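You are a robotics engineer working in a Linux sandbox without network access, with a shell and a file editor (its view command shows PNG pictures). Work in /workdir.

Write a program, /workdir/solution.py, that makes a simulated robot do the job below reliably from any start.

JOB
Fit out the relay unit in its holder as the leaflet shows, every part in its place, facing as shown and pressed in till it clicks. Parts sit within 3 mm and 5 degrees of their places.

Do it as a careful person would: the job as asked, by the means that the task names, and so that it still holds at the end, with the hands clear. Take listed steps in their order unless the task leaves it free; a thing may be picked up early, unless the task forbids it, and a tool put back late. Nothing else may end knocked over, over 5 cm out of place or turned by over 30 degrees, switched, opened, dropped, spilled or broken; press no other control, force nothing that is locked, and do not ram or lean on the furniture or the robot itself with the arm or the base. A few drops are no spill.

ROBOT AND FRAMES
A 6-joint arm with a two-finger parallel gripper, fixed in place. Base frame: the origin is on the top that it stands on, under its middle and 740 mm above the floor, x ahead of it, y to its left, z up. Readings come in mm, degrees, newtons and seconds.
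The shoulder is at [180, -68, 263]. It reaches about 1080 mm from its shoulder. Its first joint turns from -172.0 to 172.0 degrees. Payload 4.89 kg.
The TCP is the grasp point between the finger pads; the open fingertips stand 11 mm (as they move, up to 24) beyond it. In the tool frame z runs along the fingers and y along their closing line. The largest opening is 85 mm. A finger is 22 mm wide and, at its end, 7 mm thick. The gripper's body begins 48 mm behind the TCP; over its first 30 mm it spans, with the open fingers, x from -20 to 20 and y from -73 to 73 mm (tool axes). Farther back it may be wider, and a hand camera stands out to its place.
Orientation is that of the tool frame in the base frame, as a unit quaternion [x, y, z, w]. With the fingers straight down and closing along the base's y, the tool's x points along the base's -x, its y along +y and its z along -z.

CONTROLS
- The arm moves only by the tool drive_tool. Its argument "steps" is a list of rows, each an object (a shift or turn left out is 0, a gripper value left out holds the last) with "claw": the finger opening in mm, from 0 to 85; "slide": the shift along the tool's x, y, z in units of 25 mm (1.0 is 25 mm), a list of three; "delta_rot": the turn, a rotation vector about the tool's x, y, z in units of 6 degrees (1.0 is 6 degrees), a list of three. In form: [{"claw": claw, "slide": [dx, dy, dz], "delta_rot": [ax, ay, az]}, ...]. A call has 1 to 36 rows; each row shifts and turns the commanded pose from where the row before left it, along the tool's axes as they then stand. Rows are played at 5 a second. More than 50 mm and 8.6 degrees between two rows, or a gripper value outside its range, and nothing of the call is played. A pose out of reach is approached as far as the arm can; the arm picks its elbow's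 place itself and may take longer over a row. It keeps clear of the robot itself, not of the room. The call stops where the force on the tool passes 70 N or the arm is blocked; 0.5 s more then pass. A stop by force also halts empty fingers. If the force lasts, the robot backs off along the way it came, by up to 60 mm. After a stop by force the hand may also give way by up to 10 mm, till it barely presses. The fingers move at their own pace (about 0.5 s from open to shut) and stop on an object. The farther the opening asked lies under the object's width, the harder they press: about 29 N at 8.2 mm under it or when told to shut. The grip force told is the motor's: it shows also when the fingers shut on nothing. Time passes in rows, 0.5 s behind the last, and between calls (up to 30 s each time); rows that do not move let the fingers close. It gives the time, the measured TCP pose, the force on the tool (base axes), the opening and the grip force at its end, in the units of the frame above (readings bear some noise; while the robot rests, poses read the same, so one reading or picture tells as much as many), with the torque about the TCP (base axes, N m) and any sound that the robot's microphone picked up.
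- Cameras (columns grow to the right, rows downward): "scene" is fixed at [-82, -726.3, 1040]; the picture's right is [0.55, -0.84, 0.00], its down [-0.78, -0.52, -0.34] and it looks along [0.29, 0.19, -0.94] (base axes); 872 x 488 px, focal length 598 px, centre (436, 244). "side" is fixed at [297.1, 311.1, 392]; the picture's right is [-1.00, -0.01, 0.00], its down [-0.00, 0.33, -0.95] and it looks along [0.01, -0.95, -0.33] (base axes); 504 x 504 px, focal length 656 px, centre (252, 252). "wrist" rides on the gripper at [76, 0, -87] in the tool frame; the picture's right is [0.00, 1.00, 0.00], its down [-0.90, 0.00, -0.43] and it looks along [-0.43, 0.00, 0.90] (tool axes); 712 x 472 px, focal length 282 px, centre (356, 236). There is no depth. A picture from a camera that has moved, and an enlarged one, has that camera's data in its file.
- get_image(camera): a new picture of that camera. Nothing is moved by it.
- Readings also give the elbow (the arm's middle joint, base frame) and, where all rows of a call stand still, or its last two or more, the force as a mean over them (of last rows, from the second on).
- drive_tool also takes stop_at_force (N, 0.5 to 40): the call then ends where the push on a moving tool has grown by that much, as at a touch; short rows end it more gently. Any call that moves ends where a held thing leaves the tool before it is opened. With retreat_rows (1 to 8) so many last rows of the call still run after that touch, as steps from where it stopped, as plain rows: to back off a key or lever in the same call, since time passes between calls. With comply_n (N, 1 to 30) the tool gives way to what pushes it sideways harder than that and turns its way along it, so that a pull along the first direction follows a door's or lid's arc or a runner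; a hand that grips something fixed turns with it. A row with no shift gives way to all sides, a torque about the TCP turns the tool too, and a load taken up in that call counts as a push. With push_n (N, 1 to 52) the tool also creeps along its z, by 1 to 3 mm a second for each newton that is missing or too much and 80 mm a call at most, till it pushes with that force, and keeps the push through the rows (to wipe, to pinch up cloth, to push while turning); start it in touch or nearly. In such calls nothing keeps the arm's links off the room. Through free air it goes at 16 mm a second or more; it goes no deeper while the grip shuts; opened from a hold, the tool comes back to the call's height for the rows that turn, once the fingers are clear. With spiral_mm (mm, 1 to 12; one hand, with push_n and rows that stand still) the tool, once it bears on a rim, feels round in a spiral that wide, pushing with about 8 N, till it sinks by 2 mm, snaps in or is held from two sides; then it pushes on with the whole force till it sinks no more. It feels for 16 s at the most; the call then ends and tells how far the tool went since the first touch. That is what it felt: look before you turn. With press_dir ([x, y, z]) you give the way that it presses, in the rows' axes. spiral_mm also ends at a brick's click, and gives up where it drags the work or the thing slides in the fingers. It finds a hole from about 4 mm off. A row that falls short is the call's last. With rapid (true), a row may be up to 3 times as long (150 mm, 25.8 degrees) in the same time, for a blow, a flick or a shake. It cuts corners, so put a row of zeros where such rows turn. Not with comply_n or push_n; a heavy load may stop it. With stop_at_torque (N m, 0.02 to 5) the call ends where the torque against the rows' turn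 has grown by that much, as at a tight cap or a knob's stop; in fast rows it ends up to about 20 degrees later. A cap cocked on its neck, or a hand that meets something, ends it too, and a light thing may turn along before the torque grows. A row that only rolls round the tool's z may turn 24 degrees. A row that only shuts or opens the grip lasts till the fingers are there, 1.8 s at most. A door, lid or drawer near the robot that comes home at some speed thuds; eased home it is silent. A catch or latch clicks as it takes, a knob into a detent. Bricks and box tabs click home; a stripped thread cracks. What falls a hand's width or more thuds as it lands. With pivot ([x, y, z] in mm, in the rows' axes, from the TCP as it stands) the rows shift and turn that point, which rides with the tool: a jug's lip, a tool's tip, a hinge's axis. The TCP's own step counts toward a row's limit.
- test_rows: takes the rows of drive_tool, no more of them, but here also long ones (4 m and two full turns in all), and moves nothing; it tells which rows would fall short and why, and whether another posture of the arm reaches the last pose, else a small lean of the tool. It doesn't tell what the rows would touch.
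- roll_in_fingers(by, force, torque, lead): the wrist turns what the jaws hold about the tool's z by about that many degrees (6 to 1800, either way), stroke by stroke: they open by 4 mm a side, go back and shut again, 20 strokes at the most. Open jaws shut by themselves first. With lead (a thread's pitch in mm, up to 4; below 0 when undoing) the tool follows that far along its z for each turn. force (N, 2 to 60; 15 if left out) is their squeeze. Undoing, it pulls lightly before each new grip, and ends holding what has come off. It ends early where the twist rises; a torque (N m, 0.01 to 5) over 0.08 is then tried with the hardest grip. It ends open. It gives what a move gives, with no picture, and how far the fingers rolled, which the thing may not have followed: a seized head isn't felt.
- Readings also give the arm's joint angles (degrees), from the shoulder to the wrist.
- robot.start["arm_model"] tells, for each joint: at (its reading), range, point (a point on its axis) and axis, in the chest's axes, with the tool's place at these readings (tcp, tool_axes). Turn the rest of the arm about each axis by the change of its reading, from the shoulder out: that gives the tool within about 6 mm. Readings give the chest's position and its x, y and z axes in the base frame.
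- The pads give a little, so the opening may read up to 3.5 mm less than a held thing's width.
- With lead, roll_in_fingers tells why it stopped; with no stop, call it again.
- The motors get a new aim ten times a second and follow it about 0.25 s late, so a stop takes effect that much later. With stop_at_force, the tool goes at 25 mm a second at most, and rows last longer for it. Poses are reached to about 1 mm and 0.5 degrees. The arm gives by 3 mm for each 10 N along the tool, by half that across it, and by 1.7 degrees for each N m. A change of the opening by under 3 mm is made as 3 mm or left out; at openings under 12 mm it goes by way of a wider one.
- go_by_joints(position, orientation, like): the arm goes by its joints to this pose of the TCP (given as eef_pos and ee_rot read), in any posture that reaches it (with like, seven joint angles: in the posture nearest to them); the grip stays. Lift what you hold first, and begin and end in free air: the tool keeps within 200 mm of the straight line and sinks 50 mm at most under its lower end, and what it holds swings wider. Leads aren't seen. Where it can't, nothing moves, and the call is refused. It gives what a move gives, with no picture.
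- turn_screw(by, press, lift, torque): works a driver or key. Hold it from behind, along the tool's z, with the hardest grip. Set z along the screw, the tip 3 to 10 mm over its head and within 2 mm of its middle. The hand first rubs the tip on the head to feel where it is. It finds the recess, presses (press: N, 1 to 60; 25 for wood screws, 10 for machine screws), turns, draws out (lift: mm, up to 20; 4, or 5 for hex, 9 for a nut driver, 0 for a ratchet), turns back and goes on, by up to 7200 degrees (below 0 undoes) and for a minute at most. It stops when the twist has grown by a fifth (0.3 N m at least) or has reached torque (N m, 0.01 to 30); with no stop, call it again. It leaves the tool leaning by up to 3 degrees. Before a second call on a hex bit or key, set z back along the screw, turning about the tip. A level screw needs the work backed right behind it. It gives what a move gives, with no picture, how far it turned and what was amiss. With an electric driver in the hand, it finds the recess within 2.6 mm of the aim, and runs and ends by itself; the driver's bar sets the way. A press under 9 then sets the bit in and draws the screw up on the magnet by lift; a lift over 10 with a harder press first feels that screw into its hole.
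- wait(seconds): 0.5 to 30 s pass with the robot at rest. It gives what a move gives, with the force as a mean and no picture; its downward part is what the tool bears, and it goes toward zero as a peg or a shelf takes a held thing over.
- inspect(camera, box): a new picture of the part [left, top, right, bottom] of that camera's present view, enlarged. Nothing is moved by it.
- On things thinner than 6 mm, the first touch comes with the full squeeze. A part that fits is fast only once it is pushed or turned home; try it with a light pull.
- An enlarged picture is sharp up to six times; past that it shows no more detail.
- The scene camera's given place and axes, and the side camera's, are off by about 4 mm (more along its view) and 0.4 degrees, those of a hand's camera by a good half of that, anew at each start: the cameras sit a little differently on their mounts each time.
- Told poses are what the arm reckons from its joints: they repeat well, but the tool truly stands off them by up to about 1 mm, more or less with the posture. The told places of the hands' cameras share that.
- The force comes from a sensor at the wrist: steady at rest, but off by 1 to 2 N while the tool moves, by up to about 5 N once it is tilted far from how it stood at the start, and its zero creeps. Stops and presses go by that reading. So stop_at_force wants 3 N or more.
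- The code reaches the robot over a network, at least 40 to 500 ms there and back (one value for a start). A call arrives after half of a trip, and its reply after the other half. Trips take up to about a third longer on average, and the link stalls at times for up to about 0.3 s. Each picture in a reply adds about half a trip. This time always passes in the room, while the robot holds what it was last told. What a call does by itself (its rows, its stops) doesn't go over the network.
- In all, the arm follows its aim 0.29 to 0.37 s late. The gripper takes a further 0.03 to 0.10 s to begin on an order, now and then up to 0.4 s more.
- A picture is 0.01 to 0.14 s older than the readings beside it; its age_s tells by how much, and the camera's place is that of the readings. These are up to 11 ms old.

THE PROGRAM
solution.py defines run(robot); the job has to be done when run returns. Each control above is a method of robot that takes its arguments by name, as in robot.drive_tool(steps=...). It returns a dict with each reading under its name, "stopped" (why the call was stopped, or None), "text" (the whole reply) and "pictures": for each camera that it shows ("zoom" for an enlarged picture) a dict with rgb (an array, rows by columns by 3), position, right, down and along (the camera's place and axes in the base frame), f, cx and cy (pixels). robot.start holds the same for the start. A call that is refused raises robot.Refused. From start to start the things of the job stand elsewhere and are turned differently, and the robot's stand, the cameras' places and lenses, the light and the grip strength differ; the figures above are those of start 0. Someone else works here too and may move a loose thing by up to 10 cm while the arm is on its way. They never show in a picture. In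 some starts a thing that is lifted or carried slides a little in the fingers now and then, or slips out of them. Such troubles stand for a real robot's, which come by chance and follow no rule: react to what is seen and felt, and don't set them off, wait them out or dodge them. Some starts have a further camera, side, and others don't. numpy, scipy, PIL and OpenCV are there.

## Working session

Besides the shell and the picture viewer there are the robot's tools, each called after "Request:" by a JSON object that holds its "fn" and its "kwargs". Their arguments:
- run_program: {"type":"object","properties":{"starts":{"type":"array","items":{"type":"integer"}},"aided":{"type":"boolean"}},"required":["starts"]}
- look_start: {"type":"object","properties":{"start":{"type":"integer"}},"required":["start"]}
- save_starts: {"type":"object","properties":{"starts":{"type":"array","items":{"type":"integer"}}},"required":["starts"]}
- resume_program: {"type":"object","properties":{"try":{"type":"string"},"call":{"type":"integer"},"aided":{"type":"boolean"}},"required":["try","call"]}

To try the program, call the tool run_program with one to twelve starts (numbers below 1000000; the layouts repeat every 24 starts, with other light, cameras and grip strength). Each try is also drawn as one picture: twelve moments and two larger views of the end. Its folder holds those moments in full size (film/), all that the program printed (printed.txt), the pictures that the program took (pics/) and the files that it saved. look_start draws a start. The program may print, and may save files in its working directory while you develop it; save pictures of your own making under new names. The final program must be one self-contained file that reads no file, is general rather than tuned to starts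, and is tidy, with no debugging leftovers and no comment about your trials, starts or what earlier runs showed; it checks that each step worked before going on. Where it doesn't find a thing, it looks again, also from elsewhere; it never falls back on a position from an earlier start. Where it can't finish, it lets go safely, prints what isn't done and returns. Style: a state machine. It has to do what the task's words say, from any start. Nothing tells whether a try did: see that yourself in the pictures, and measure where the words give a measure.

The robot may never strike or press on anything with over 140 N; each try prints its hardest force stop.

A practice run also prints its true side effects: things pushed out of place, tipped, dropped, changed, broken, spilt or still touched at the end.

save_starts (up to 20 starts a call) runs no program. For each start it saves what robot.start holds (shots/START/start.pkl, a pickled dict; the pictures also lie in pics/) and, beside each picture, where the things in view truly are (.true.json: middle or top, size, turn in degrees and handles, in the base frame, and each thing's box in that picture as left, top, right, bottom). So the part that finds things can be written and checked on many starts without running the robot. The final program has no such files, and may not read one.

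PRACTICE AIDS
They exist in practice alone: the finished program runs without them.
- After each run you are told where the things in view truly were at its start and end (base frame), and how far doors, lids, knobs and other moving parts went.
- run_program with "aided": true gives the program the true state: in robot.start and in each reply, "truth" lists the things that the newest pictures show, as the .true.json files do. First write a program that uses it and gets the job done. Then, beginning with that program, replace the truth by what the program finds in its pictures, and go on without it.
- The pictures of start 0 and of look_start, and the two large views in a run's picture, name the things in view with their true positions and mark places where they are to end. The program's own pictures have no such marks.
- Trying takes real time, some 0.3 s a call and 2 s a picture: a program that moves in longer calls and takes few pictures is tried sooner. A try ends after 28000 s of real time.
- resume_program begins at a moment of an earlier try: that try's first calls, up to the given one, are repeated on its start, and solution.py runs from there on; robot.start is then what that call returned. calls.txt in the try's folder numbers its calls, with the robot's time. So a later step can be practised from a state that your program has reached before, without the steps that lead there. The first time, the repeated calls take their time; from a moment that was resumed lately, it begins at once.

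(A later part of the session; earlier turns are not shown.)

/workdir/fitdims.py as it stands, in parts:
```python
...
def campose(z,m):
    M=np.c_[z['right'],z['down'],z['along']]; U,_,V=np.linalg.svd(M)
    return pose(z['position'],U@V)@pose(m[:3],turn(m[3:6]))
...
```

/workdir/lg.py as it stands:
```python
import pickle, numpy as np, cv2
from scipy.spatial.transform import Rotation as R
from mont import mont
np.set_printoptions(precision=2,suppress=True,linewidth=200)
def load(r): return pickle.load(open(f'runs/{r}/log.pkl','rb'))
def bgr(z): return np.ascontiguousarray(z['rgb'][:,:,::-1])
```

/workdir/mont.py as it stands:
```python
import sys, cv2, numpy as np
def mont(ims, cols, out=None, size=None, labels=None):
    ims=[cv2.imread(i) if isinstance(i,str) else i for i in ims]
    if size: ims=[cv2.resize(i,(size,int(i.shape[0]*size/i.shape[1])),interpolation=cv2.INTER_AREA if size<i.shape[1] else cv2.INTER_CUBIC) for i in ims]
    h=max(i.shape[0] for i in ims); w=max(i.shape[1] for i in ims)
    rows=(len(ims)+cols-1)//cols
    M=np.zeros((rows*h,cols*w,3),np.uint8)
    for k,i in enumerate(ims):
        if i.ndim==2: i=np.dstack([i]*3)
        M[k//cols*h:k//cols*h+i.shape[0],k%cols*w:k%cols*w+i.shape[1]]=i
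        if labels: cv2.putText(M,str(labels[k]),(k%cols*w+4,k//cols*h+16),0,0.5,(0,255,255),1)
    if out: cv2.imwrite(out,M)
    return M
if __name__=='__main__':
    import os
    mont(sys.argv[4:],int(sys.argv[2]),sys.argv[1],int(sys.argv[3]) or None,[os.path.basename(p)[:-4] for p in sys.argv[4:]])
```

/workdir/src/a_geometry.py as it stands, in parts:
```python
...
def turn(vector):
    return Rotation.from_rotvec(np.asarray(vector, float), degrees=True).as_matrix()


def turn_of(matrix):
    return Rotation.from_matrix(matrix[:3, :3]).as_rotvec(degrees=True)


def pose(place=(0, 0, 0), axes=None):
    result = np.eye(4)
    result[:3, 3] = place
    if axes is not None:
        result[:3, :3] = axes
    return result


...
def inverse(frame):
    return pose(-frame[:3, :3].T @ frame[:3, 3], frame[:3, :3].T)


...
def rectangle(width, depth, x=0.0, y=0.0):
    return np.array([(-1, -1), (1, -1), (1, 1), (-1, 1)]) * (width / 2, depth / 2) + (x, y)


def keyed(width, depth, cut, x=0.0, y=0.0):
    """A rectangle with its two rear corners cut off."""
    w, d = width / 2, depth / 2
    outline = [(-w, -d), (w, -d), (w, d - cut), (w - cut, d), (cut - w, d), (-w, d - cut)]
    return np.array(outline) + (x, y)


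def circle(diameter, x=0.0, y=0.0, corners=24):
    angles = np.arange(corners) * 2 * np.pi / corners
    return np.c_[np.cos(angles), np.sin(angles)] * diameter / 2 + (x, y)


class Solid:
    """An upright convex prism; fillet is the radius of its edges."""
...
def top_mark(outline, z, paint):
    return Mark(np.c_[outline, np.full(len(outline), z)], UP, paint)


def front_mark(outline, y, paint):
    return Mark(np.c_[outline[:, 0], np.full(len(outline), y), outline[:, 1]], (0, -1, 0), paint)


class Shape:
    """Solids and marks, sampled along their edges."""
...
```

View /workdir/v/a.png

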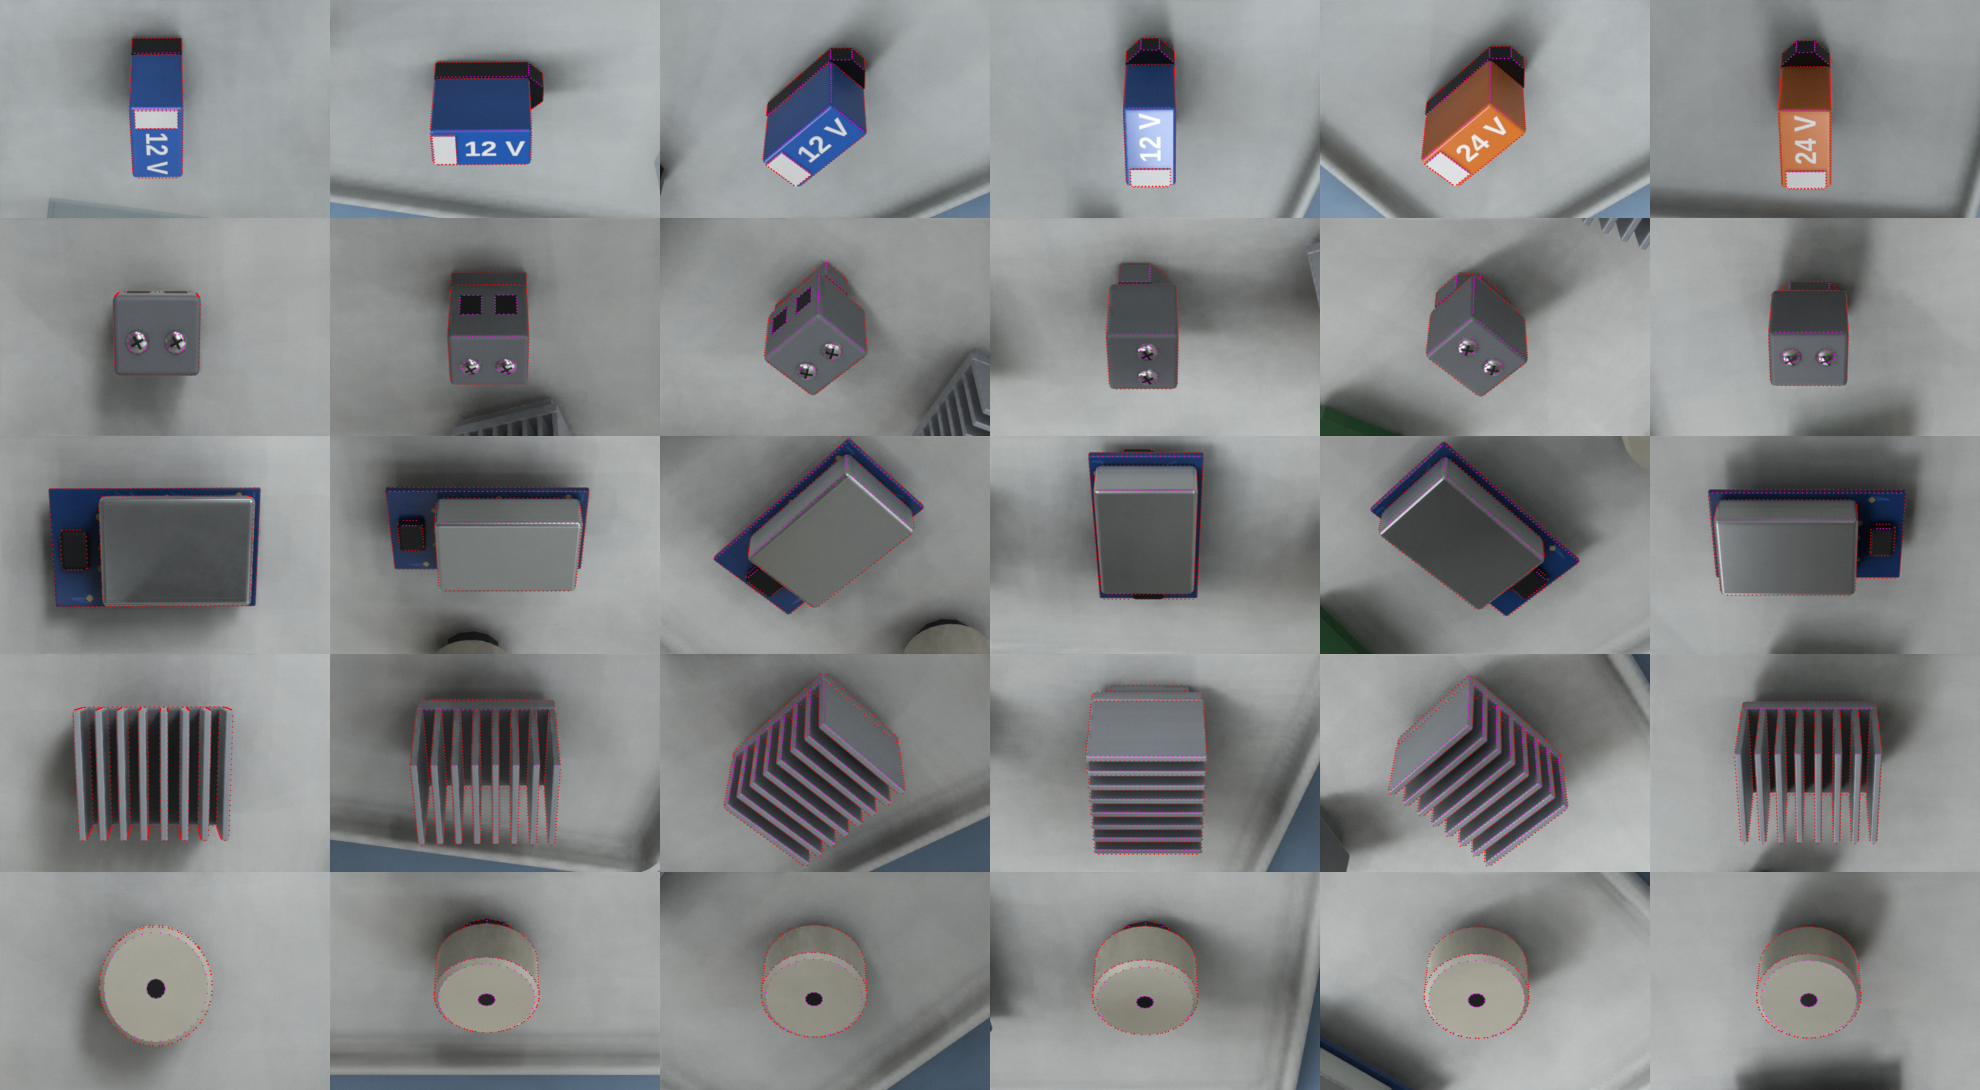

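```bash
cd /workdir && python3 -c "
from fitdims import *
L=load('005_start1')
mont([bgr(L[i]) for i in (0,12,14,18,20,26)],3,'v/a.png',640)
a=np.radians(25.5); N=np.array([[0,1,0],[-np.cos(a),0,-np.sin(a)],[-np.sin(a),0,np.cos(a)]]).T
M=pose((75.67,0.06,-86.94),N)
for r in ['005_start1','008_start0']:
    L=load(r); D=[]
    for z in L:
        T=campose(z,np.zeros(6))@inverse(M)
        D.append(np.r_[T[:3,3]-z['p'],turn_of(T[:3,:3]@z['R'].T),turn_of(z['R'].T@T[:3,:3]),T[:3,3]-z['cp'],turn_of(T[:3,:3]@z['cR'].T)])
    D=np.array(D); print(D.mean(0)); print(D.std(0))
print(L[0].keys())
s=pickle.load(open('shots/3/start.pkl','rb')); print(s.keys()); print(s['arm_model']); print(s['text'])
"
```

```text
[ 1.05 -0.15 -0.04 -0.03 -0.02 -0.05  0.   -0.02  0.05  0.86  0.19  0.02 -0.01 -0.01 -0.04]
[0.14 0.16 0.17 0.04 0.05 0.05 0.04 0.05 0.06 0.38 0.34 0.32 0.14 0.11 0.12]
[ 0.34 -0.91 -0.1   0.09 -0.07 -0.01 -0.03  0.03  0.02  0.94 -0.87 -0.04  0.07 -0.04  0.05]
[0.15 0.18 0.2  0.05 0.04 0.05 0.07 0.1  0.05 0.55 0.59 1.08 0.17 0.14 0.15]
dict_keys(['position', 'right', 'down', 'along', 'f', 'cx', 'cy', 'age_s', 'rgb', 'p', 'R', 'cp', 'cR', 'tag', 'opening', 'joints'])
dict_keys(['stopped', 'text', 't', 'eef_pos', 'ee_rot', 'force', 'wrist_torque', 'opening', 'gripper_force', 'joint angles', 'elbow', 'chest position', 'chest axes', 'pictures', 'arm_model'])
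{'at': [-84.74, 3.76, 0.0, 113.44, 117.18, 89.99, -84.74], 'range': [[-170.0, 170.0], [-95.0, 112.0], [0.0, 0.0], [2.0, 164.0], [-66.0, 273.0], [-170.0, 170.0], [-175.0, 175.0]], 'point': [[60.0, 0.0, 0.0], [197.4, 12.7, 0.0], [197.4, 12.7, 0.0], [69.5, -27.1, 424.1], [101.5, -374.3, 244.9], [227.9, -362.7, 244.9], [237.1, -462.2, 144.9]], 'axis': [[0.0, 0.0, 1.0], [0.9958, 0.0917, 0.0], [0.0, 0.0, 0.0], [0.9958, 0.0917, 0.0], [-0.9958, -0.0917, 0.0], [-0.0917, 0.9958, 0.0004], [0.0001, 0.0004, -1.0]], 'slides': [False, False, False, False, False, False, False], 'tcp': [237.1, -462.1, 2.8], 'tool_axes': [[-1.0, 0.0, -0.0001], [0.0, 1.0, 0.0004], [0.0001, 0.0004, -1.0]]}
t: 0.0
eef_pos: [237.1, -462.0, 265.9]
ee_rot: [0.0, 1.0, 0.0, 0.0]
force: [0.0, 0.0, 0.0]
wrist_torque: [0.0, 0.0, 0.0]
opening: 85.2
gripper_force: 0.1
joint angles: [-84.7, 3.8, 0.0, 113.4, 117.2, 90.0, -84.7]
elbow: [70.0, -26.9, 686.9]
chest position: [0.2, 0.1, 262.9]
chest axes: [[1.0, 0.0, 0.0], [0.0, 1.0, 0.0], [0.0, 0.0, 1.0]]
```

View /workdir/v/a.png

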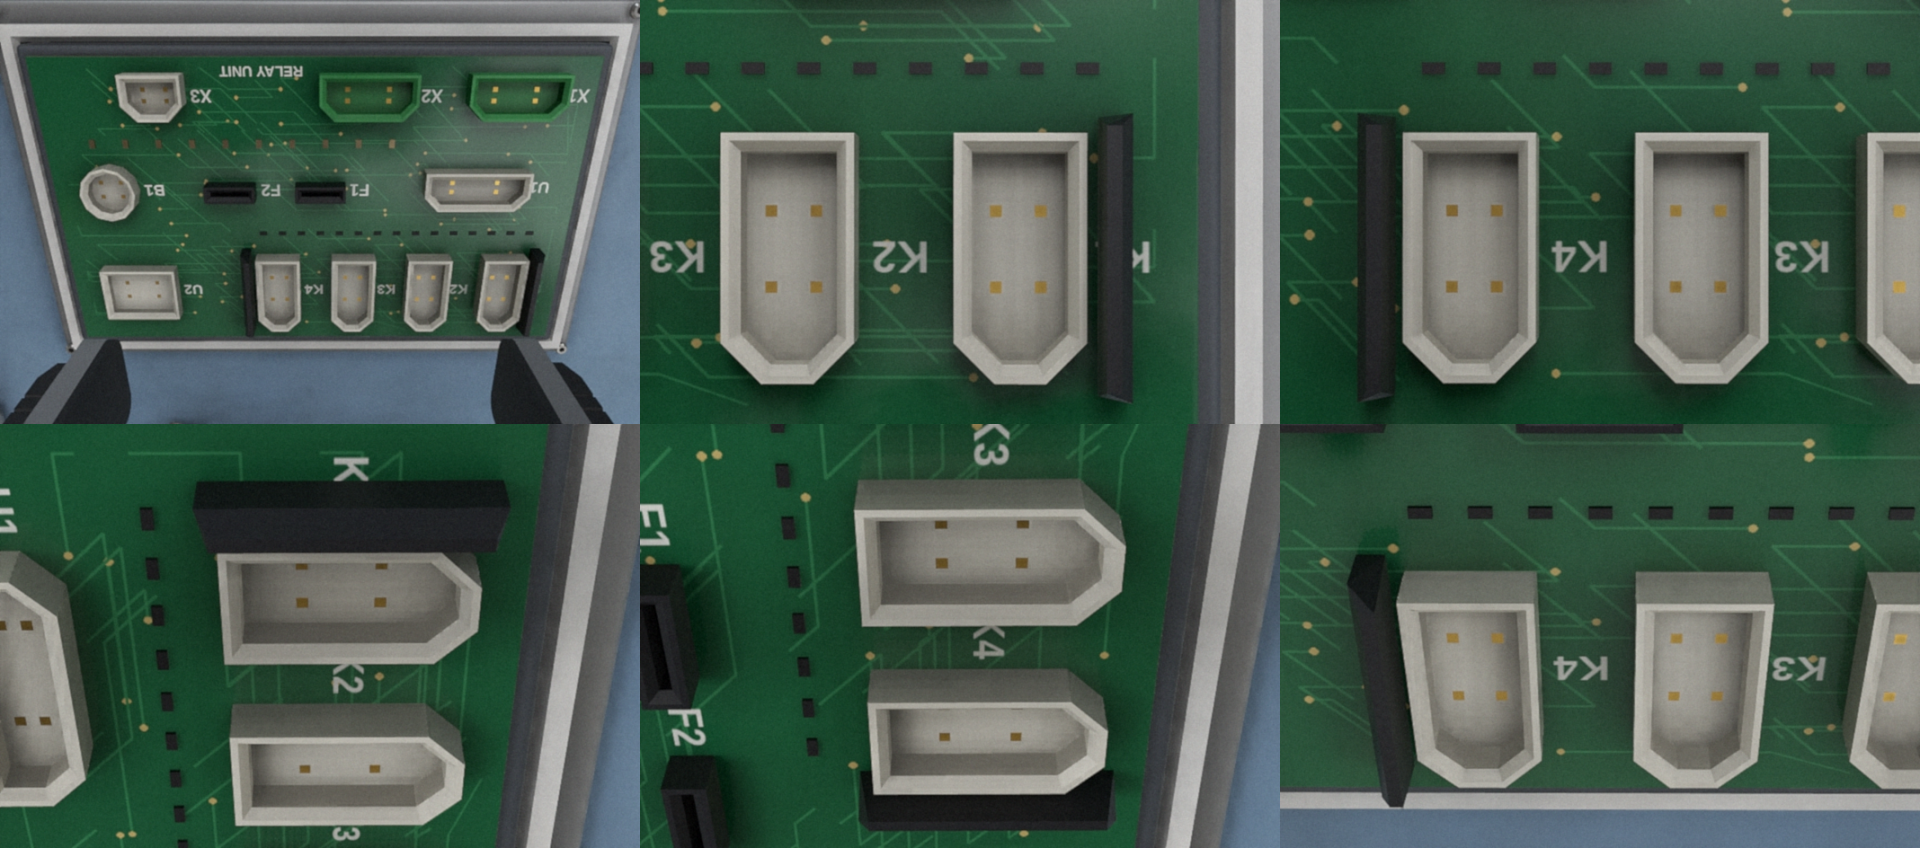

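```bash
cd /workdir && python3 - <<'EOF'
import pickle,json,numpy as np
np.set_printoptions(precision=1,suppress=True,linewidth=220)
for s in range(24):
    d=pickle.load(open(f'shots/{s}/start.pkl','rb')); m=d['arm_model']
    names={}
    for c in d['pictures']:
        for t in json.load(open(f'shots/{s}/pics/000_{c}.true.json'))['things']: names[(t['name'],tuple(t['centre']))]=t
    oth=[(t['name'],t['centre'],t['size'],t['yaw']) for t in names.values() if t['name'] not in('power relay','blade fuse','terminal block','supply block','processor module','heat sink','buzzer','relay guard')]
    print(s,d['eef_pos'],d['chest position'],m['point'][0],d['joint angles'],list(d['pictures']),oth)
EOF
cat runs/005_start1/printed.txt | tail -30 | cut -c1-260
```

```text
0 [-207.3, -747.6, 259.8] [0.0, 0.1, 263.1] [60.0, 0.0, 0.0] [-119.4, 44.2, 0.0, 55.5, 99.7, 90.0, -119.5] ['scene', 'wrist', 'side'] []
1 [-37.7, -526.3, 246.3] [0.1, 0.1, 262.9] [60.0, 0.0, 0.0] [-115.0, 10.5, 0.0, 109.0, 119.4, 90.0, -115.0] ['scene', 'wrist', 'side'] [('relay unit', [273.0, -600.0, 18.0], [220.0, 130.0, 25.0], -90.0), ('relay kit tray', [234.0, -296.0, 6.0], [200.0, 250.0, 12.0], -72.0)]
2 [253.8, -538.3, 328.8] [0.0, 0.2, 263.1] [60.0, 0.0, 0.0] [-83.8, 10.9, 0.0, 95.4, 106.2, 90.0, -83.8] ['scene', 'wrist', 'side'] [('relay unit', [273.0, -550.0, 18.0], [220.0, 130.0, 25.0], -90.0), ('leaflet', [560.0, -600.0, 133.0], [420.0, 193.0, 265.0], -87.0), ('relay kit tray', [272.0, -288.0, 6.0], [200.0, 250.0, 12.0], -105.0)]
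3 [237.1, -462.0, 265.9] [0.2, 0.1, 262.9] [60.0, 0.0, 0.0] [-84.7, 3.8, 0.0, 113.4, 117.2, 90.0, -84.7] ['scene', 'wrist', 'side'] [('relay unit', [273.0, -550.0, 18.0], [220.0, 130.0, 25.0], -90.0), ('relay kit tray', [283.0, -252.0, 6.0], [200.0, 250.0, 12.0], -68.0), ('leaflet', [555.0, -623.0, 133.0], [420.0, 193.0, 265.0], -94.0)]
4 [180.4, -498.7, 245.1] [-0.0, 0.1, 262.9] [60.0, 0.0, 0.0] [-91.6, 7.6, 0.0, 112.6, 120.2, 90.0, -91.5] ['scene', 'wrist', 'side'] [('relay unit', [273.0, -550.0, 18.0], [220.0, 130.0, 25.0], -90.0), ('relay kit tray', [231.0, -277.0, 6.0], [200.0, 250.0, 12.0], -76.0), ('small parts tray', [200.0, -839.0, 6.0], [200.0, 250.0, 12.0], -74.0)]
5 [141.0, -528.8, 345.7] [-0.1, -0.0, 263.1] [60.0, 0.0, 0.0] [-95.8, 5.2, 0.0, 99.4, 104.6, 90.0, -95.8] ['scene', 'wrist', 'side'] [('relay unit', [273.0, -550.0, 18.0], [220.0, 130.0, 25.0], -90.0), ('relay kit tray', [263.0, -273.0, 6.0], [200.0, 250.0, 12.0], -72.0)]
6 [162.9, -529.7, 278.7] [-0.0, -0.1, 263.0] [60.0, 0.0, 0.0] [-93.4, 8.9, 0.0, 105.4, 114.3, 90.0, -93.4] ['scene', 'wrist', 'side'] [('relay unit', [273.0, -550.0, 18.0], [220.0, 130.0, 25.0], -90.0), ('relay kit tray', [239.0, -273.0, 6.0], [200.0, 250.0, 12.0], -97.0), ('fuse stand', [212.0, -838.0, 9.0], [84.0, 28.0, 10.0], -97.0)]
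7 [445.8, -186.4, 266.4] [-0.0, 0.0, 263.0] [60.0, 0.0, 0.0] [-44.0, -5.7, 0.0, 122.7, 117.0, 90.2, -44.0] ['scene', 'wrist', 'side'] [('leaflet', [536.0, -448.0, 133.0], [420.0, 193.0, 265.0], -94.0), ('relay kit tray', [266.0, -270.0, 6.0], [200.0, 250.0, 12.0], -99.0), ('scrap tray', [228.0, 100.0, 13.0], [120.0, 120.0, 25.0], -90.0)]
8 [-42.0, -558.8, 275.1] [0.2, 0.0, 262.9] [60.0, 0.0, 0.0] [-114.0, 12.8, 0.0, 101.3, 114.1, 90.0, -114.0] ['scene', 'wrist', 'side'] [('relay unit', [273.0, -550.0, 18.0], [220.0, 130.0, 25.0], -90.0), ('fuse stand', [145.0, -831.0, 9.0], [84.0, 28.0, 10.0], -90.0)]
9 [181.4, -507.4, 273.7] [-0.2, 0.1, 262.8] [60.0, 0.0, 0.0] [-91.4, 6.8, 0.0, 108.7, 115.6, 90.0, -91.4] ['scene', 'wrist', 'side'] [('relay unit', [273.0, -550.0, 18.0], [220.0, 130.0, 25.0], -90.0), ('relay kit tray', [235.0, -277.0, 6.0], [200.0, 250.0, 12.0], -80.0), ('leaflet', [564.0, -454.0, 133.0], [420.0, 193.0, 265.0], -90.0)]
10 [-38.3, -559.1, 316.8] [-0.1, 0.0, 263.1] [60.0, 0.0, 0.0] [-113.6, 10.8, 0.0, 97.3, 108.1, 90.0, -113.6] ['scene', 'wrist', 'side'] [('relay unit', [273.0, -550.0, 18.0], [220.0, 130.0, 25.0], -90.0), ('fuse stand', [154.0, -817.0, 9.0], [84.0, 28.0, 10.0], -118.0)]
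11 [119.9, -568.9, 278.6] [-0.0, 0.2, 263.1] [60.0, 0.0, 0.0] [-97.5, 13.1, 0.0, 100.4, 113.6, 90.0, -97.5] ['scene', 'wrist', 'side'] [('relay unit', [273.0, -600.0, 18.0], [220.0, 130.0, 25.0], -90.0), ('relay kit tray', [276.0, -345.0, 6.0], [200.0, 250.0, 12.0], -101.0), ('fuse stand', [222.0, -868.0, 9.0], [84.0, 28.0, 10.0], -96.0)]
12 [411.8, 303.4, 347.0] [0.0, -0.1, 262.9] [60.0, 0.0, 0.0] [24.0, -4.7, 0.0, 109.0, 104.3, 90.0, 24.0] ['scene', 'wrist', 'side'] [('relay unit', [550.0, 273.0, 18.0], [220.0, 130.0, 25.0], 0.0), ('relay kit tray', [261.0, 246.0, 6.0], [200.0, 250.0, 12.0], 12.0), ('leaflet', [606.0, 544.0, 133.0], [420.0, 193.0, 265.0], -4.0)]
13 [415.8, -278.9, 336.5] [0.1, -0.0, 263.1] [60.0, 0.0, 0.0] [-55.3, -6.2, 0.0, 112.0, 105.9, 90.0, -55.3] ['scene', 'wrist', 'side'] [('leaflet', [531.0, -530.0, 133.0], [420.0, 193.0, 265.0], -91.0), ('relay kit tray', [233.0, -302.0, 6.0], [200.0, 250.0, 12.0], -95.0)]
14 [324.0, -381.3, 265.1] [-0.1, 0.1, 263.1] [60.0, 0.0, 0.0] [-72.1, -0.5, 0.0, 118.0, 117.5, 90.1, -72.1] ['scene', 'wrist', 'side'] [('relay kit tray', [271.0, -285.0, 6.0], [200.0, 250.0, 12.0], -67.0), ('relay unit', [273.0, -600.0, 18.0], [220.0, 130.0, 25.0], -90.0), ('leaflet', [513.0, -674.0, 133.0], [420.0, 193.0, 265.0], -80.0)]
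15 [374.2, -231.5, 337.7] [-0.0, 0.1, 262.9] [60.0, 0.0, 0.0] [-56.4, -15.6, 0.0, 119.2, 103.5, 90.2, -56.7] ['scene', 'wrist', 'side'] [('relay kit tray', [274.0, -283.0, 6.0], [200.0, 250.0, 12.0], -90.0)]
16 [21.4, -577.1, 314.3] [0.1, 0.1, 262.9] [60.0, 0.0, 0.0] [-107.2, 12.3, 0.0, 95.9, 108.1, 90.0, -107.2] ['scene', 'wrist', 'side'] [('relay unit', [273.0, -550.0, 18.0], [220.0, 130.0, 25.0], -90.0)]
17 [-192.0, -752.1, 244.5] [0.1, 0.1, 263.2] [60.0, 0.0, 0.0] [-118.3, 44.5, 0.0, 57.3, 101.8, 90.0, -118.3] ['scene', 'wrist', 'side'] []
18 [429.2, -406.3, 280.5] [0.1, -0.2, 262.9] [60.0, 0.0, 0.0] [-61.9, 10.0, 0.0, 103.9, 114.0, 90.0, -61.9] ['scene', 'wrist', 'side'] [('leaflet', [553.0, -431.0, 133.0], [420.0, 193.0, 265.0], -88.0), ('relay unit', [273.0, -550.0, 18.0], [220.0, 130.0, 25.0], -90.0), ('relay kit tray', [252.0, -284.0, 6.0], [200.0, 250.0, 12.0], -90.0)]
19 [-134.4, -763.8, 332.8] [0.2, 0.1, 262.9] [60.0, 0.0, 0.0] [-114.1, 42.1, 0.0, 48.4, 90.5, 90.0, -114.1] ['scene', 'wrist', 'side'] [('fuse stand', [117.0, -879.0, 9.0], [84.0, 28.0, 10.0], -74.0)]
20 [-268.7, -727.8, 433.3] [0.1, -0.1, 262.9] [60.0, 0.0, 0.0] [-124.0, 48.3, 0.0, 22.5, 70.8, 90.0, -124.0] ['scene', 'wrist', 'side'] []
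21 [578.5, -180.4, 301.1] [0.2, -0.1, 263.2] [60.0, 0.0, 0.0] [-33.3, 8.9, 0.0, 102.0, 110.9, 90.0, -33.4] ['scene', 'wrist', 'side'] [('leaflet', [561.0, -496.0, 133.0], [420.0, 193.0, 265.0], -83.0)]
22 [346.5, -314.6, 300.5] [0.1, -0.0, 262.9] [60.0, 0.0, 0.0] [-66.1, -8.4, 0.0, 119.5, 111.1, 90.0, -66.1] ['scene', 'wrist', 'side'] [('relay kit tray', [256.0, -290.0, 6.0], [200.0, 250.0, 12.0], -87.0), ('leaflet', [575.0, -526.0, 133.0], [420.0, 193.0, 265.0], -89.0), ('relay unit', [273.0, -550.0, 18.0], [220.0, 130.0, 25.0], -90.0)]
23 [413.6, -368.9, 338.7] [0.1, -0.0, 263.0] [60.0, 0.0, 0.0] [-61.4, 2.2, 0.0, 103.7, 105.9, 90.0, -61.6] ['scene', 'wrist', 'side'] [('relay kit tray', [279.0, -289.0, 6.0], [200.0, 250.0, 12.0], -98.0), ('relay unit', [273.0, -600.0, 18.0], [220.0, 130.0, 25.0], -90.0), ('leaflet', [530.0, -695.0, 133.0], [420.0, 193.0, 265.0], -79.0)]
go [ 273.  -595.   148.6] err [-0.4  -0.15  0.57] [-0.08  0.24 -0.16] F [0.6, 0.9, 1.0] op 85.2 0.1 None t 11.5 real 1.6
go [ 273.  -650.8  138.3] err [0.2  0.22 0.12] [ 0.06 -0.08 -0.02] F [0.1, 1.1, 0.0] op 85.2 0.1 None t 13.6 real 1.7
go [ 276.6 -596.4  148.6] err [-0.07  0.43  0.27] [ 0.03 -0.36  0.03] F [-0.2, 0.2, -0.3] op 85.2 0.1 None t 16.3 real 1.9
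go [ 222.2 -600.   138.3] err [-0.28 -0.1   0.92] [ 0.25  0.09 -0.06] F [0.7, 1.1, -0.1] op 85.2 0.1 None t 19.1 real 1.8
go [ 288.6 -600.   176.7] err [-0.15  0.    0.57] [-0.    0.11 -0.11] F [1.1, -0.2, -0.1] op 85.2 0.0 None t 21.2 real 1.6
go [ 273.  -561.8  142.9] err [0.1  0.13 0.25] [ 0.21  0.   -0.  ] F [-0.1, 0.5, 0.1] op 85.2 0.1 None t 24.9 real 2.7
go [ 240.6 -600.   134.8] err [-0.34  0.2   0.6 ] [ 0.13  0.07 -0.1 ] F [0.9, 1.2, 0.4] op 85.2 0.1 None t 28.6 real 2.6
go [ 272.  -601.2  139.3] err [-0.21  0.48 -0.07] [ 0.31  0.15 -0.2 ] F [0.0, 0.1, 0.5] op 85.2 0.0 None t 31.3 real 2.0
go [ 273.8 -530.    74.2] err [0.42 0.1  0.55] [0.14 0.15 0.09] F [-0.3, 0.5, -0.1] op 85.2 0.0 None t 34.0 real 1.9
go [ 333.8 -530.    74.2] err [ 0.32  0.2  -0.15] [0.05 0.15 0.22] F [-0.7, 0.2, 0.3] op 85.2 0.0 None t 35.8 real 1.4
go [ 273.8 -600.    74.2] err [-0.18  0.1   0.05] [0.05 0.15 0.22] F [0.1, 0.5, -0.2] op 85.2 0.2 None t 37.7 real 1.4
go [ 333.8 -600.    74.2] err [0.32 0.3  0.45] [0.05 0.15 0.22] F [-0.6, 0.3, 0.0] op 85.2 0.1 None t 39.4 real 1.3
go [ 273.8 -670.    74.2] err [-0.28  0.8  -0.15] [0.16 0.04 0.2 ] F [0.0, 0.4, 0.3] op 85.2 0.1 None t 41.3 real 1.7
go [ 333.8 -670.    74.2] err [-0.38  0.7   0.25] [0.16 0.15 0.2 ] F [-0.3, 0.4, 0.1] op 85.2 0.0 None t 43.1 real 1.2
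go [ 243.  -521.5   81.7] err [0.   0.25 0.  ] [ 0.06 -0.1  -0.15] F [0.1, 0.4, 0.8] op 85.2 0.0 None t 46.9 real 2.1
go [ 303.  -521.5   81.7] err [ 0.    0.35 -0.1 ] [ 0.15 -0.01 -0.08] F [-0.1, 0.2, 0.4] op 85.2 0.1 None t 48.6 real 1.0
go [ 243.  -591.5   81.7] err [0.   0.05 0.1 ] [ 0.07 -0.11 -0.23] F [-0.5, 0.5, -0.1] op 85.2 0.1 None t 50.5 real 1.1
go [ 303.  -591.5   81.7] err [-0.1   0.55 -0.2 ] [ 0.07 -0.09 -0.07] F [-1.0, 0.0, 1.2] op 85.2 0.1 None t 52.2 real 1.2
go [ 243.  -661.5   81.7] err [-0.7   0.75 -0.1 ] [ 0.07 -0.11 -0.23] F [0.5, 0.7, 0.2] op 85.2 0.0 None t 54.1 real 1.4
go [ 303.  -661.5   81.7] err [ 0.3   0.25 -0.4 ] [ 0.07 -0.09 -0.07] F [-0.1, 1.2, 0.1] op 85.2 0.0 None t 55.9 real 1.3
go [ 234.5 -530.    81.7] err [-0.25  0.1  -0.2 ] [-0.23 -0.06 -0.02] F [0.5, 0.4, -0.4] op 85.2 0.0 None t 59.8 real 2.9
go [ 294.5 -530.    81.7] err [-0.15  0.2  -0.3 ] [-0.25 -0.06  0.2 ] F [0.5, 0.5, 0.7] op 85.2 0.1 None t 61.5 real 1.1
go [ 234.5 -600.    81.7] err [-0.65  1.   -0.6 ] [-0.24 -0.06  0.09] F [1.0, 0.8, -0.1] op 85.2 0.0 None t 63.4 real 1.4
go [ 294.5 -600.    81.7] err [-0.85  1.   -0.5 ] [-0.24 -0.06  0.09] F [-0.1, 0.8, 0.9] op 85.2 0.1 None t 65.2 real 1.3
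go [ 234.5 -670.    81.7] err [-1.15  0.6   0.2 ] [-0.24 -0.06  0.09] F [-0.2, 1.2, 0.4] op 85.2 0.1 None t 67.1 real 1.4
go [ 294.5 -670.    81.7] err [-0.75  0.5   0.3 ] [-0.24 -0.06  0.09] F [0.0, 1.3, 0.5] op 85.2 0.1 None t 68.8 real 1.3
go [ 250 -600  200] err [-0.4  0.7  0.1] [-0.23 -0.23  0.11] F [0.5, 0.8, 0.4] op 85.2 0.1 None t 70.9 real 1.7
go [ 250 -350  200] err [-0.3  0.4  0.1] [0. 0. 0.] F [0.5, 0.6, 0.5] op 85.2 0.0 None t 73.3 real 2.6
go [ 250 -350  200] err [-0.2  0.4 -0.1] [0.09 0.07 0.05] F [0.1, 0.0, -0.3] op 85.2 0.0 None t 76.4 real 2.4
go [ 250 -350  200] err [-0.2  1.2 -0.4] [-0.04 -0.11 -0.13] F [0.1, 1.0, 1.2] op 85.2 0.1 None t 80.5 real 3.0
```

```bash
cd /workdir && cat > src/b_things.py <<'EOF'


# --------------------------------------------------------------------------------------
# The parts, the board and the order of the leaflet
# A part's frame stands under its foot; x runs along the board, y to the board's rear.
# --------------------------------------------------------------------------------------

TRAY_FLOOR = 4.0
BOARD_TOP = 19.5
SOCKET_FLOOR = 20.75
SOCKET_RIM = 27.0


class Kind:
    """A kind of part. body is the box (x, y, z ranges) that the jaws may take it by, and
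    period the turn about z after which its outline repeats."""

    def __init__(self, name, shape, body, period=360, stands_at=TRAY_FLOOR):
        self.name, self.shape, self.body = name, shape, np.array(body, float)
        self.period, self.stands_at = period, stands_at


def relay(paint):
    shape = Shape([Solid(keyed(12.7, 29, 4), 0, 6.2, "black"),
                   Solid(rectangle(12.6, 25, 0, -2), 6.2, 26.5, paint, 0.8),
                   Solid(rectangle(10.1, 5.7, 0, -11.1), 26.5, 27, "white")])
    return Kind(paint + " relay", shape, [(-6.3, 6.3), (-14.5, 10.5), (6.2, 26.5)])


def block(name, width, poles, paint):
    places = (np.arange(poles) - (poles - 1) / 2) * 7.6
    holes = [front_mark(rectangle(4.6, 6.2, x, 13.7), -7.46, "black") for x in places]
    screws = [top_mark(circle(4.0, x, 1.3, 12), 23.9, "steel") for x in places]
    shape = Shape([Solid(keyed(width, 10.8, 3.9), 0, 6.5, paint),
                   Solid(rectangle(width - 0.2, 14.9), 6.5, 23.6, paint, 0.8)], holes + screws)
    return Kind(name, shape, [(0.1 - width / 2, width / 2 - 0.1), (-7.45, 7.45), (6.5, 23.6)])


def fuse(paint):
    shape = Shape([Solid(rectangle(19, 5.4), 6.5, 19, paint, 0.8)])
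    return Kind(paint + " fuse", shape, [(-9.5, 9.5), (-2.7, 2.7), (6.5, 19)], 180, TRAY_FLOOR + 3)


def processor():
    shape = Shape([Solid(keyed(36, 10, 4), 0, 6.9, "black"),
                   Solid(rectangle(43.8, 23.9), 6.9, 8.4, "blue", 0.2),
                   Solid(rectangle(30.9, 21, -4.4), 8.4, 17.1, "steel", 0.8),
                   Solid(rectangle(5.3, 7.9, 17.2), 8.4, 10.5, "black", 0.6)])
    return Kind("processor module", shape, [(-19.85, 11.05), (-10.5, 10.5), (8.4, 17.1)])


def buzzer():
    shape = Shape([Solid(circle(15.8, corners=12), 0, 6.5, "black"),
                   Solid(circle(23), 6.5, 17.75, "cream"),
                   Solid(circle(23), 17.75, 18.75, "cream", top_outline=circle(21))],
                  [top_mark(circle(3.7, corners=12), 18.75, "black")])
    return Kind("buzzer", shape, [(-11.5, 11.5), (-11.5, 11.5), (6.5, 17.75)], 30)


def heat_sink():
    fins = [Solid(rectangle(1.5, 24.1, (i - 3.5) * 4.06), 8.3, 26.2, "grey", 0.3) for i in range(8)]
    shape = Shape([Solid(rectangle(26, 18), 0, 5, "grey"),
                   Solid(rectangle(29.8, 24.1), 5, 8.3, "grey", 0.3)] + fins)
    return Kind("heat sink", shape, [(-15, 15), (-12, 12), (5, 26.2)], 180)


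def guard():
    shape = Shape([Solid(rectangle(132.3, 44.7), 0, 32.5, "tinted", 0.3)], spacing=2.0)
    return Kind("relay guard", shape, [(-66.15, 66.15), (-22.35, 22.35), (0, 32.5)], 180)


ORANGE_RELAY, BLUE_RELAY = relay("orange"), relay("blue")
TERMINAL, SUPPLY = block("terminal block", 31, 4, "green"), block("supply block", 17, 2, "grey")
YELLOW_FUSE, RED_FUSE = fuse("yellow"), fuse("red")
PROCESSOR, BUZZER, HEAT_SINK, GUARD = processor(), buzzer(), heat_sink(), guard()


class Step:
    """One part of the leaflet: its kind and its seat in the board's frame."""

    def __init__(self, name, kind, x, y, z=SOCKET_FLOOR):
        self.name, self.kind, self.seat = name, kind, pose((x, y, z))


STEPS = [Step("K1", ORANGE_RELAY, -80, 37), Step("K2", BLUE_RELAY, -48, 37),
         Step("K3", BLUE_RELAY, -16, 37), Step("K4", ORANGE_RELAY, 16, 37),
         Step("U1", PROCESSOR, -64, -10),
         Step("F1", YELLOW_FUSE, -2, -9), Step("F2", RED_FUSE, 34, -9),
         Step("B1", BUZZER, 82, -9), Step("U2", HEAT_SINK, 76, 37),
         Step("X1", TERMINAL, -75, -46), Step("X2", TERMINAL, -20, -46), Step("X3", SUPPLY, 60, -46),
         Step("rails", GUARD, -32, 37)]


def board_shape():
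    sockets = [(keyed(18.5, 34.7, 5.7, x, 37), SOCKET_RIM, "white") for x in (-80, -48, -16, 16)]
    sockets += [(keyed(41.7, 15.7, 5.7, -64, -10), SOCKET_RIM, "white"),
                (rectangle(31.8, 23.7, 76, 37), 25.5, "white"),
                (circle(22, 82, -9, 12), 26.55, "white"),
                (keyed(22.7, 16.7, 5.7, 60, -46), SOCKET_RIM, "white")]
    sockets += [(keyed(36.7, 16.7, 5.7, x, -46), SOCKET_RIM, "green") for x in (-75, -20)]
    sockets += [(rectangle(20, 6.9, x, -9), SOCKET_RIM, "black") for x in (-2, 34)]
    solids = [Solid(outline, BOARD_TOP, top, paint) for outline, top, paint in sockets]
    for x in (-92.75, 28.75):
        solids += [Solid(rectangle(4.6, 39.2, x, 37), BOARD_TOP, 28, "black"),
                   Solid(rectangle(4.6, 39.2, x, 37), 28, 31, "black", top_outline=rectangle(2, 36, x, 37))]
    return Shape(solids, spacing=1.5)


BOARD = board_shape()


# --------------------------------------------------------------------------------------
# The hand, in the tool frame
# --------------------------------------------------------------------------------------

CAMERA_ON_TOOL = pose((75.67, 0.06, -86.94), turn((0, -25.5, 0)) @ turn((0, 0, 90)))
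WIDEST = 85.0


def fingertip(opening):
    """How far the fingertips stand beyond the TCP."""
    return np.sqrt(57.5 ** 2 - (opening / 2 - 5.6) ** 2) - 33.0


def hand_solids(opening):
    tip, gap = fingertip(opening), opening / 2
    solids = [Solid(rectangle(40, 146), -78, -48, "black"), Solid(circle(86, corners=8), -200, -72, "black"),
              Solid(rectangle(76, 50, 63), -112, -62, "black")]
    for side in (-1, 1):
        def section(width, inner, outer):
            return rectangle(width, outer - inner, 0, side * (inner + outer) / 2)
        solids += [Solid(section(22, gap, gap + 7.5), tip - 37.5, tip, "black"),
                   Solid(section(16, gap + 7, gap + 14), tip - 37.5, tip - 11, "black"),
                   Solid(section(40, 0, 73), -48, tip - 37.5, "black", top_outline=section(40, gap + 2, gap + 24))]
    return solids
EOF
cat > t5.py <<'EOF'
from lg import *
exec(open('src/a_geometry.py').read()); exec(open('src/b_things.py').read())
print(CAMERA_ON_TOOL, [round(fingertip(w),2) for w in (0,12,25,45,85.2)])
EOF
python3 t5.py; ls runs/004_start1 runs/007_start1; python3 -c "
from lg import *
for r in ('004_start1','007_start1'):
  try:
    L=load(r)
    for i,z in enumerate(L): print(r,i,z['tag'],z['p'],round(z['f']),z['opening'])
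  except Exception as e: print(e)
"
```

```text
[[  0.    -0.9   -0.43  75.67]
 [  1.     0.     0.     0.06]
 [  0.    -0.43   0.9  -86.94]
 [  0.     0.     0.     1.  ]] [np.float64(24.23), np.float64(24.5), np.float64(24.08), np.float64(21.96), np.float64(11.01)]
runs/004_start1:
calls.txt
film
film.png
pics
printed.txt
solution.py

runs/007_start1:
calls.txt
film
film.png
log.pkl
pics
printed.txt
solution.py
[Errno 2] No such file or directory: 'runs/004_start1/log.pkl'
007_start1 0 ped [ 200.4 -299.6  219.5] 282 85.2
007_start1 1 ped [ 229.9 -229.9  220. ] 282 85.2
007_start1 2 ped [ 249.7 -249.6  199.8] 282 85.2
007_start1 3 ped [ 300.6 -199.8  130.7] 282 85.2
007_start1 4 ('relayO', 177, -361, -66) [ 181.8 -345.7   92.1] 1674 85.2
007_start1 5 ('relayB', 243, -340, -58) [ 246.  -323.8   91.7] 1665 85.2
007_start1 6 ('guard', 303, -274, -70) [ 315.7 -242.9  118.6] 881 85.2
007_start1 7 ('fuseY', 218, -895, -90) [ 224.1 -888.1   82.8] 1665 85.2
007_start1 8 ('term', 276, -825, -82) [ 281.6 -817.6   83.6] 1665 85.2
007_start1 9 ('supply', 331, -825, -98) [ 338.4 -819.1   83.1] 1665 85.2
007_start1 10 ('proc', 331, -910, -85) [ 336.9 -903.    82.8] 1674 85.2
007_start1 11 ('sink', 383, -825, -78) [ 388.  -818.    83.3] 1665 85.2
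007_start1 12 ('sink', 383, -825, -78) [ 392.1 -824.3   83.6] 1674 85.2
007_start1 13 ('supply', 331, -825, -98) [ 340.4 -826.    84.3] 1674 85.2
007_start1 14 ('term', 276, -825, -82) [ 285.6 -823.4   83.7] 1674 85.2
007_start1 15 ('fuseY', 218, -895, -90) [ 227.  -894.5   83.7] 1674 85.2
007_start1 16 ('fuse', 218, -845, -90) [ 227.6 -844.5   83.4] 1665 85.2
007_start1 17 ('guard', 303, -274, -70) [ 333.8 -262.3  118.5] 881 85.2
007_start1 18 ('relayB', 243, -340, -58) [ 255.8 -331.5   91.8] 1674 85.2
007_start1 19 ('relayO', 177, -361, -66) [ 191.1 -354.2   91.9] 1665 85.2
```

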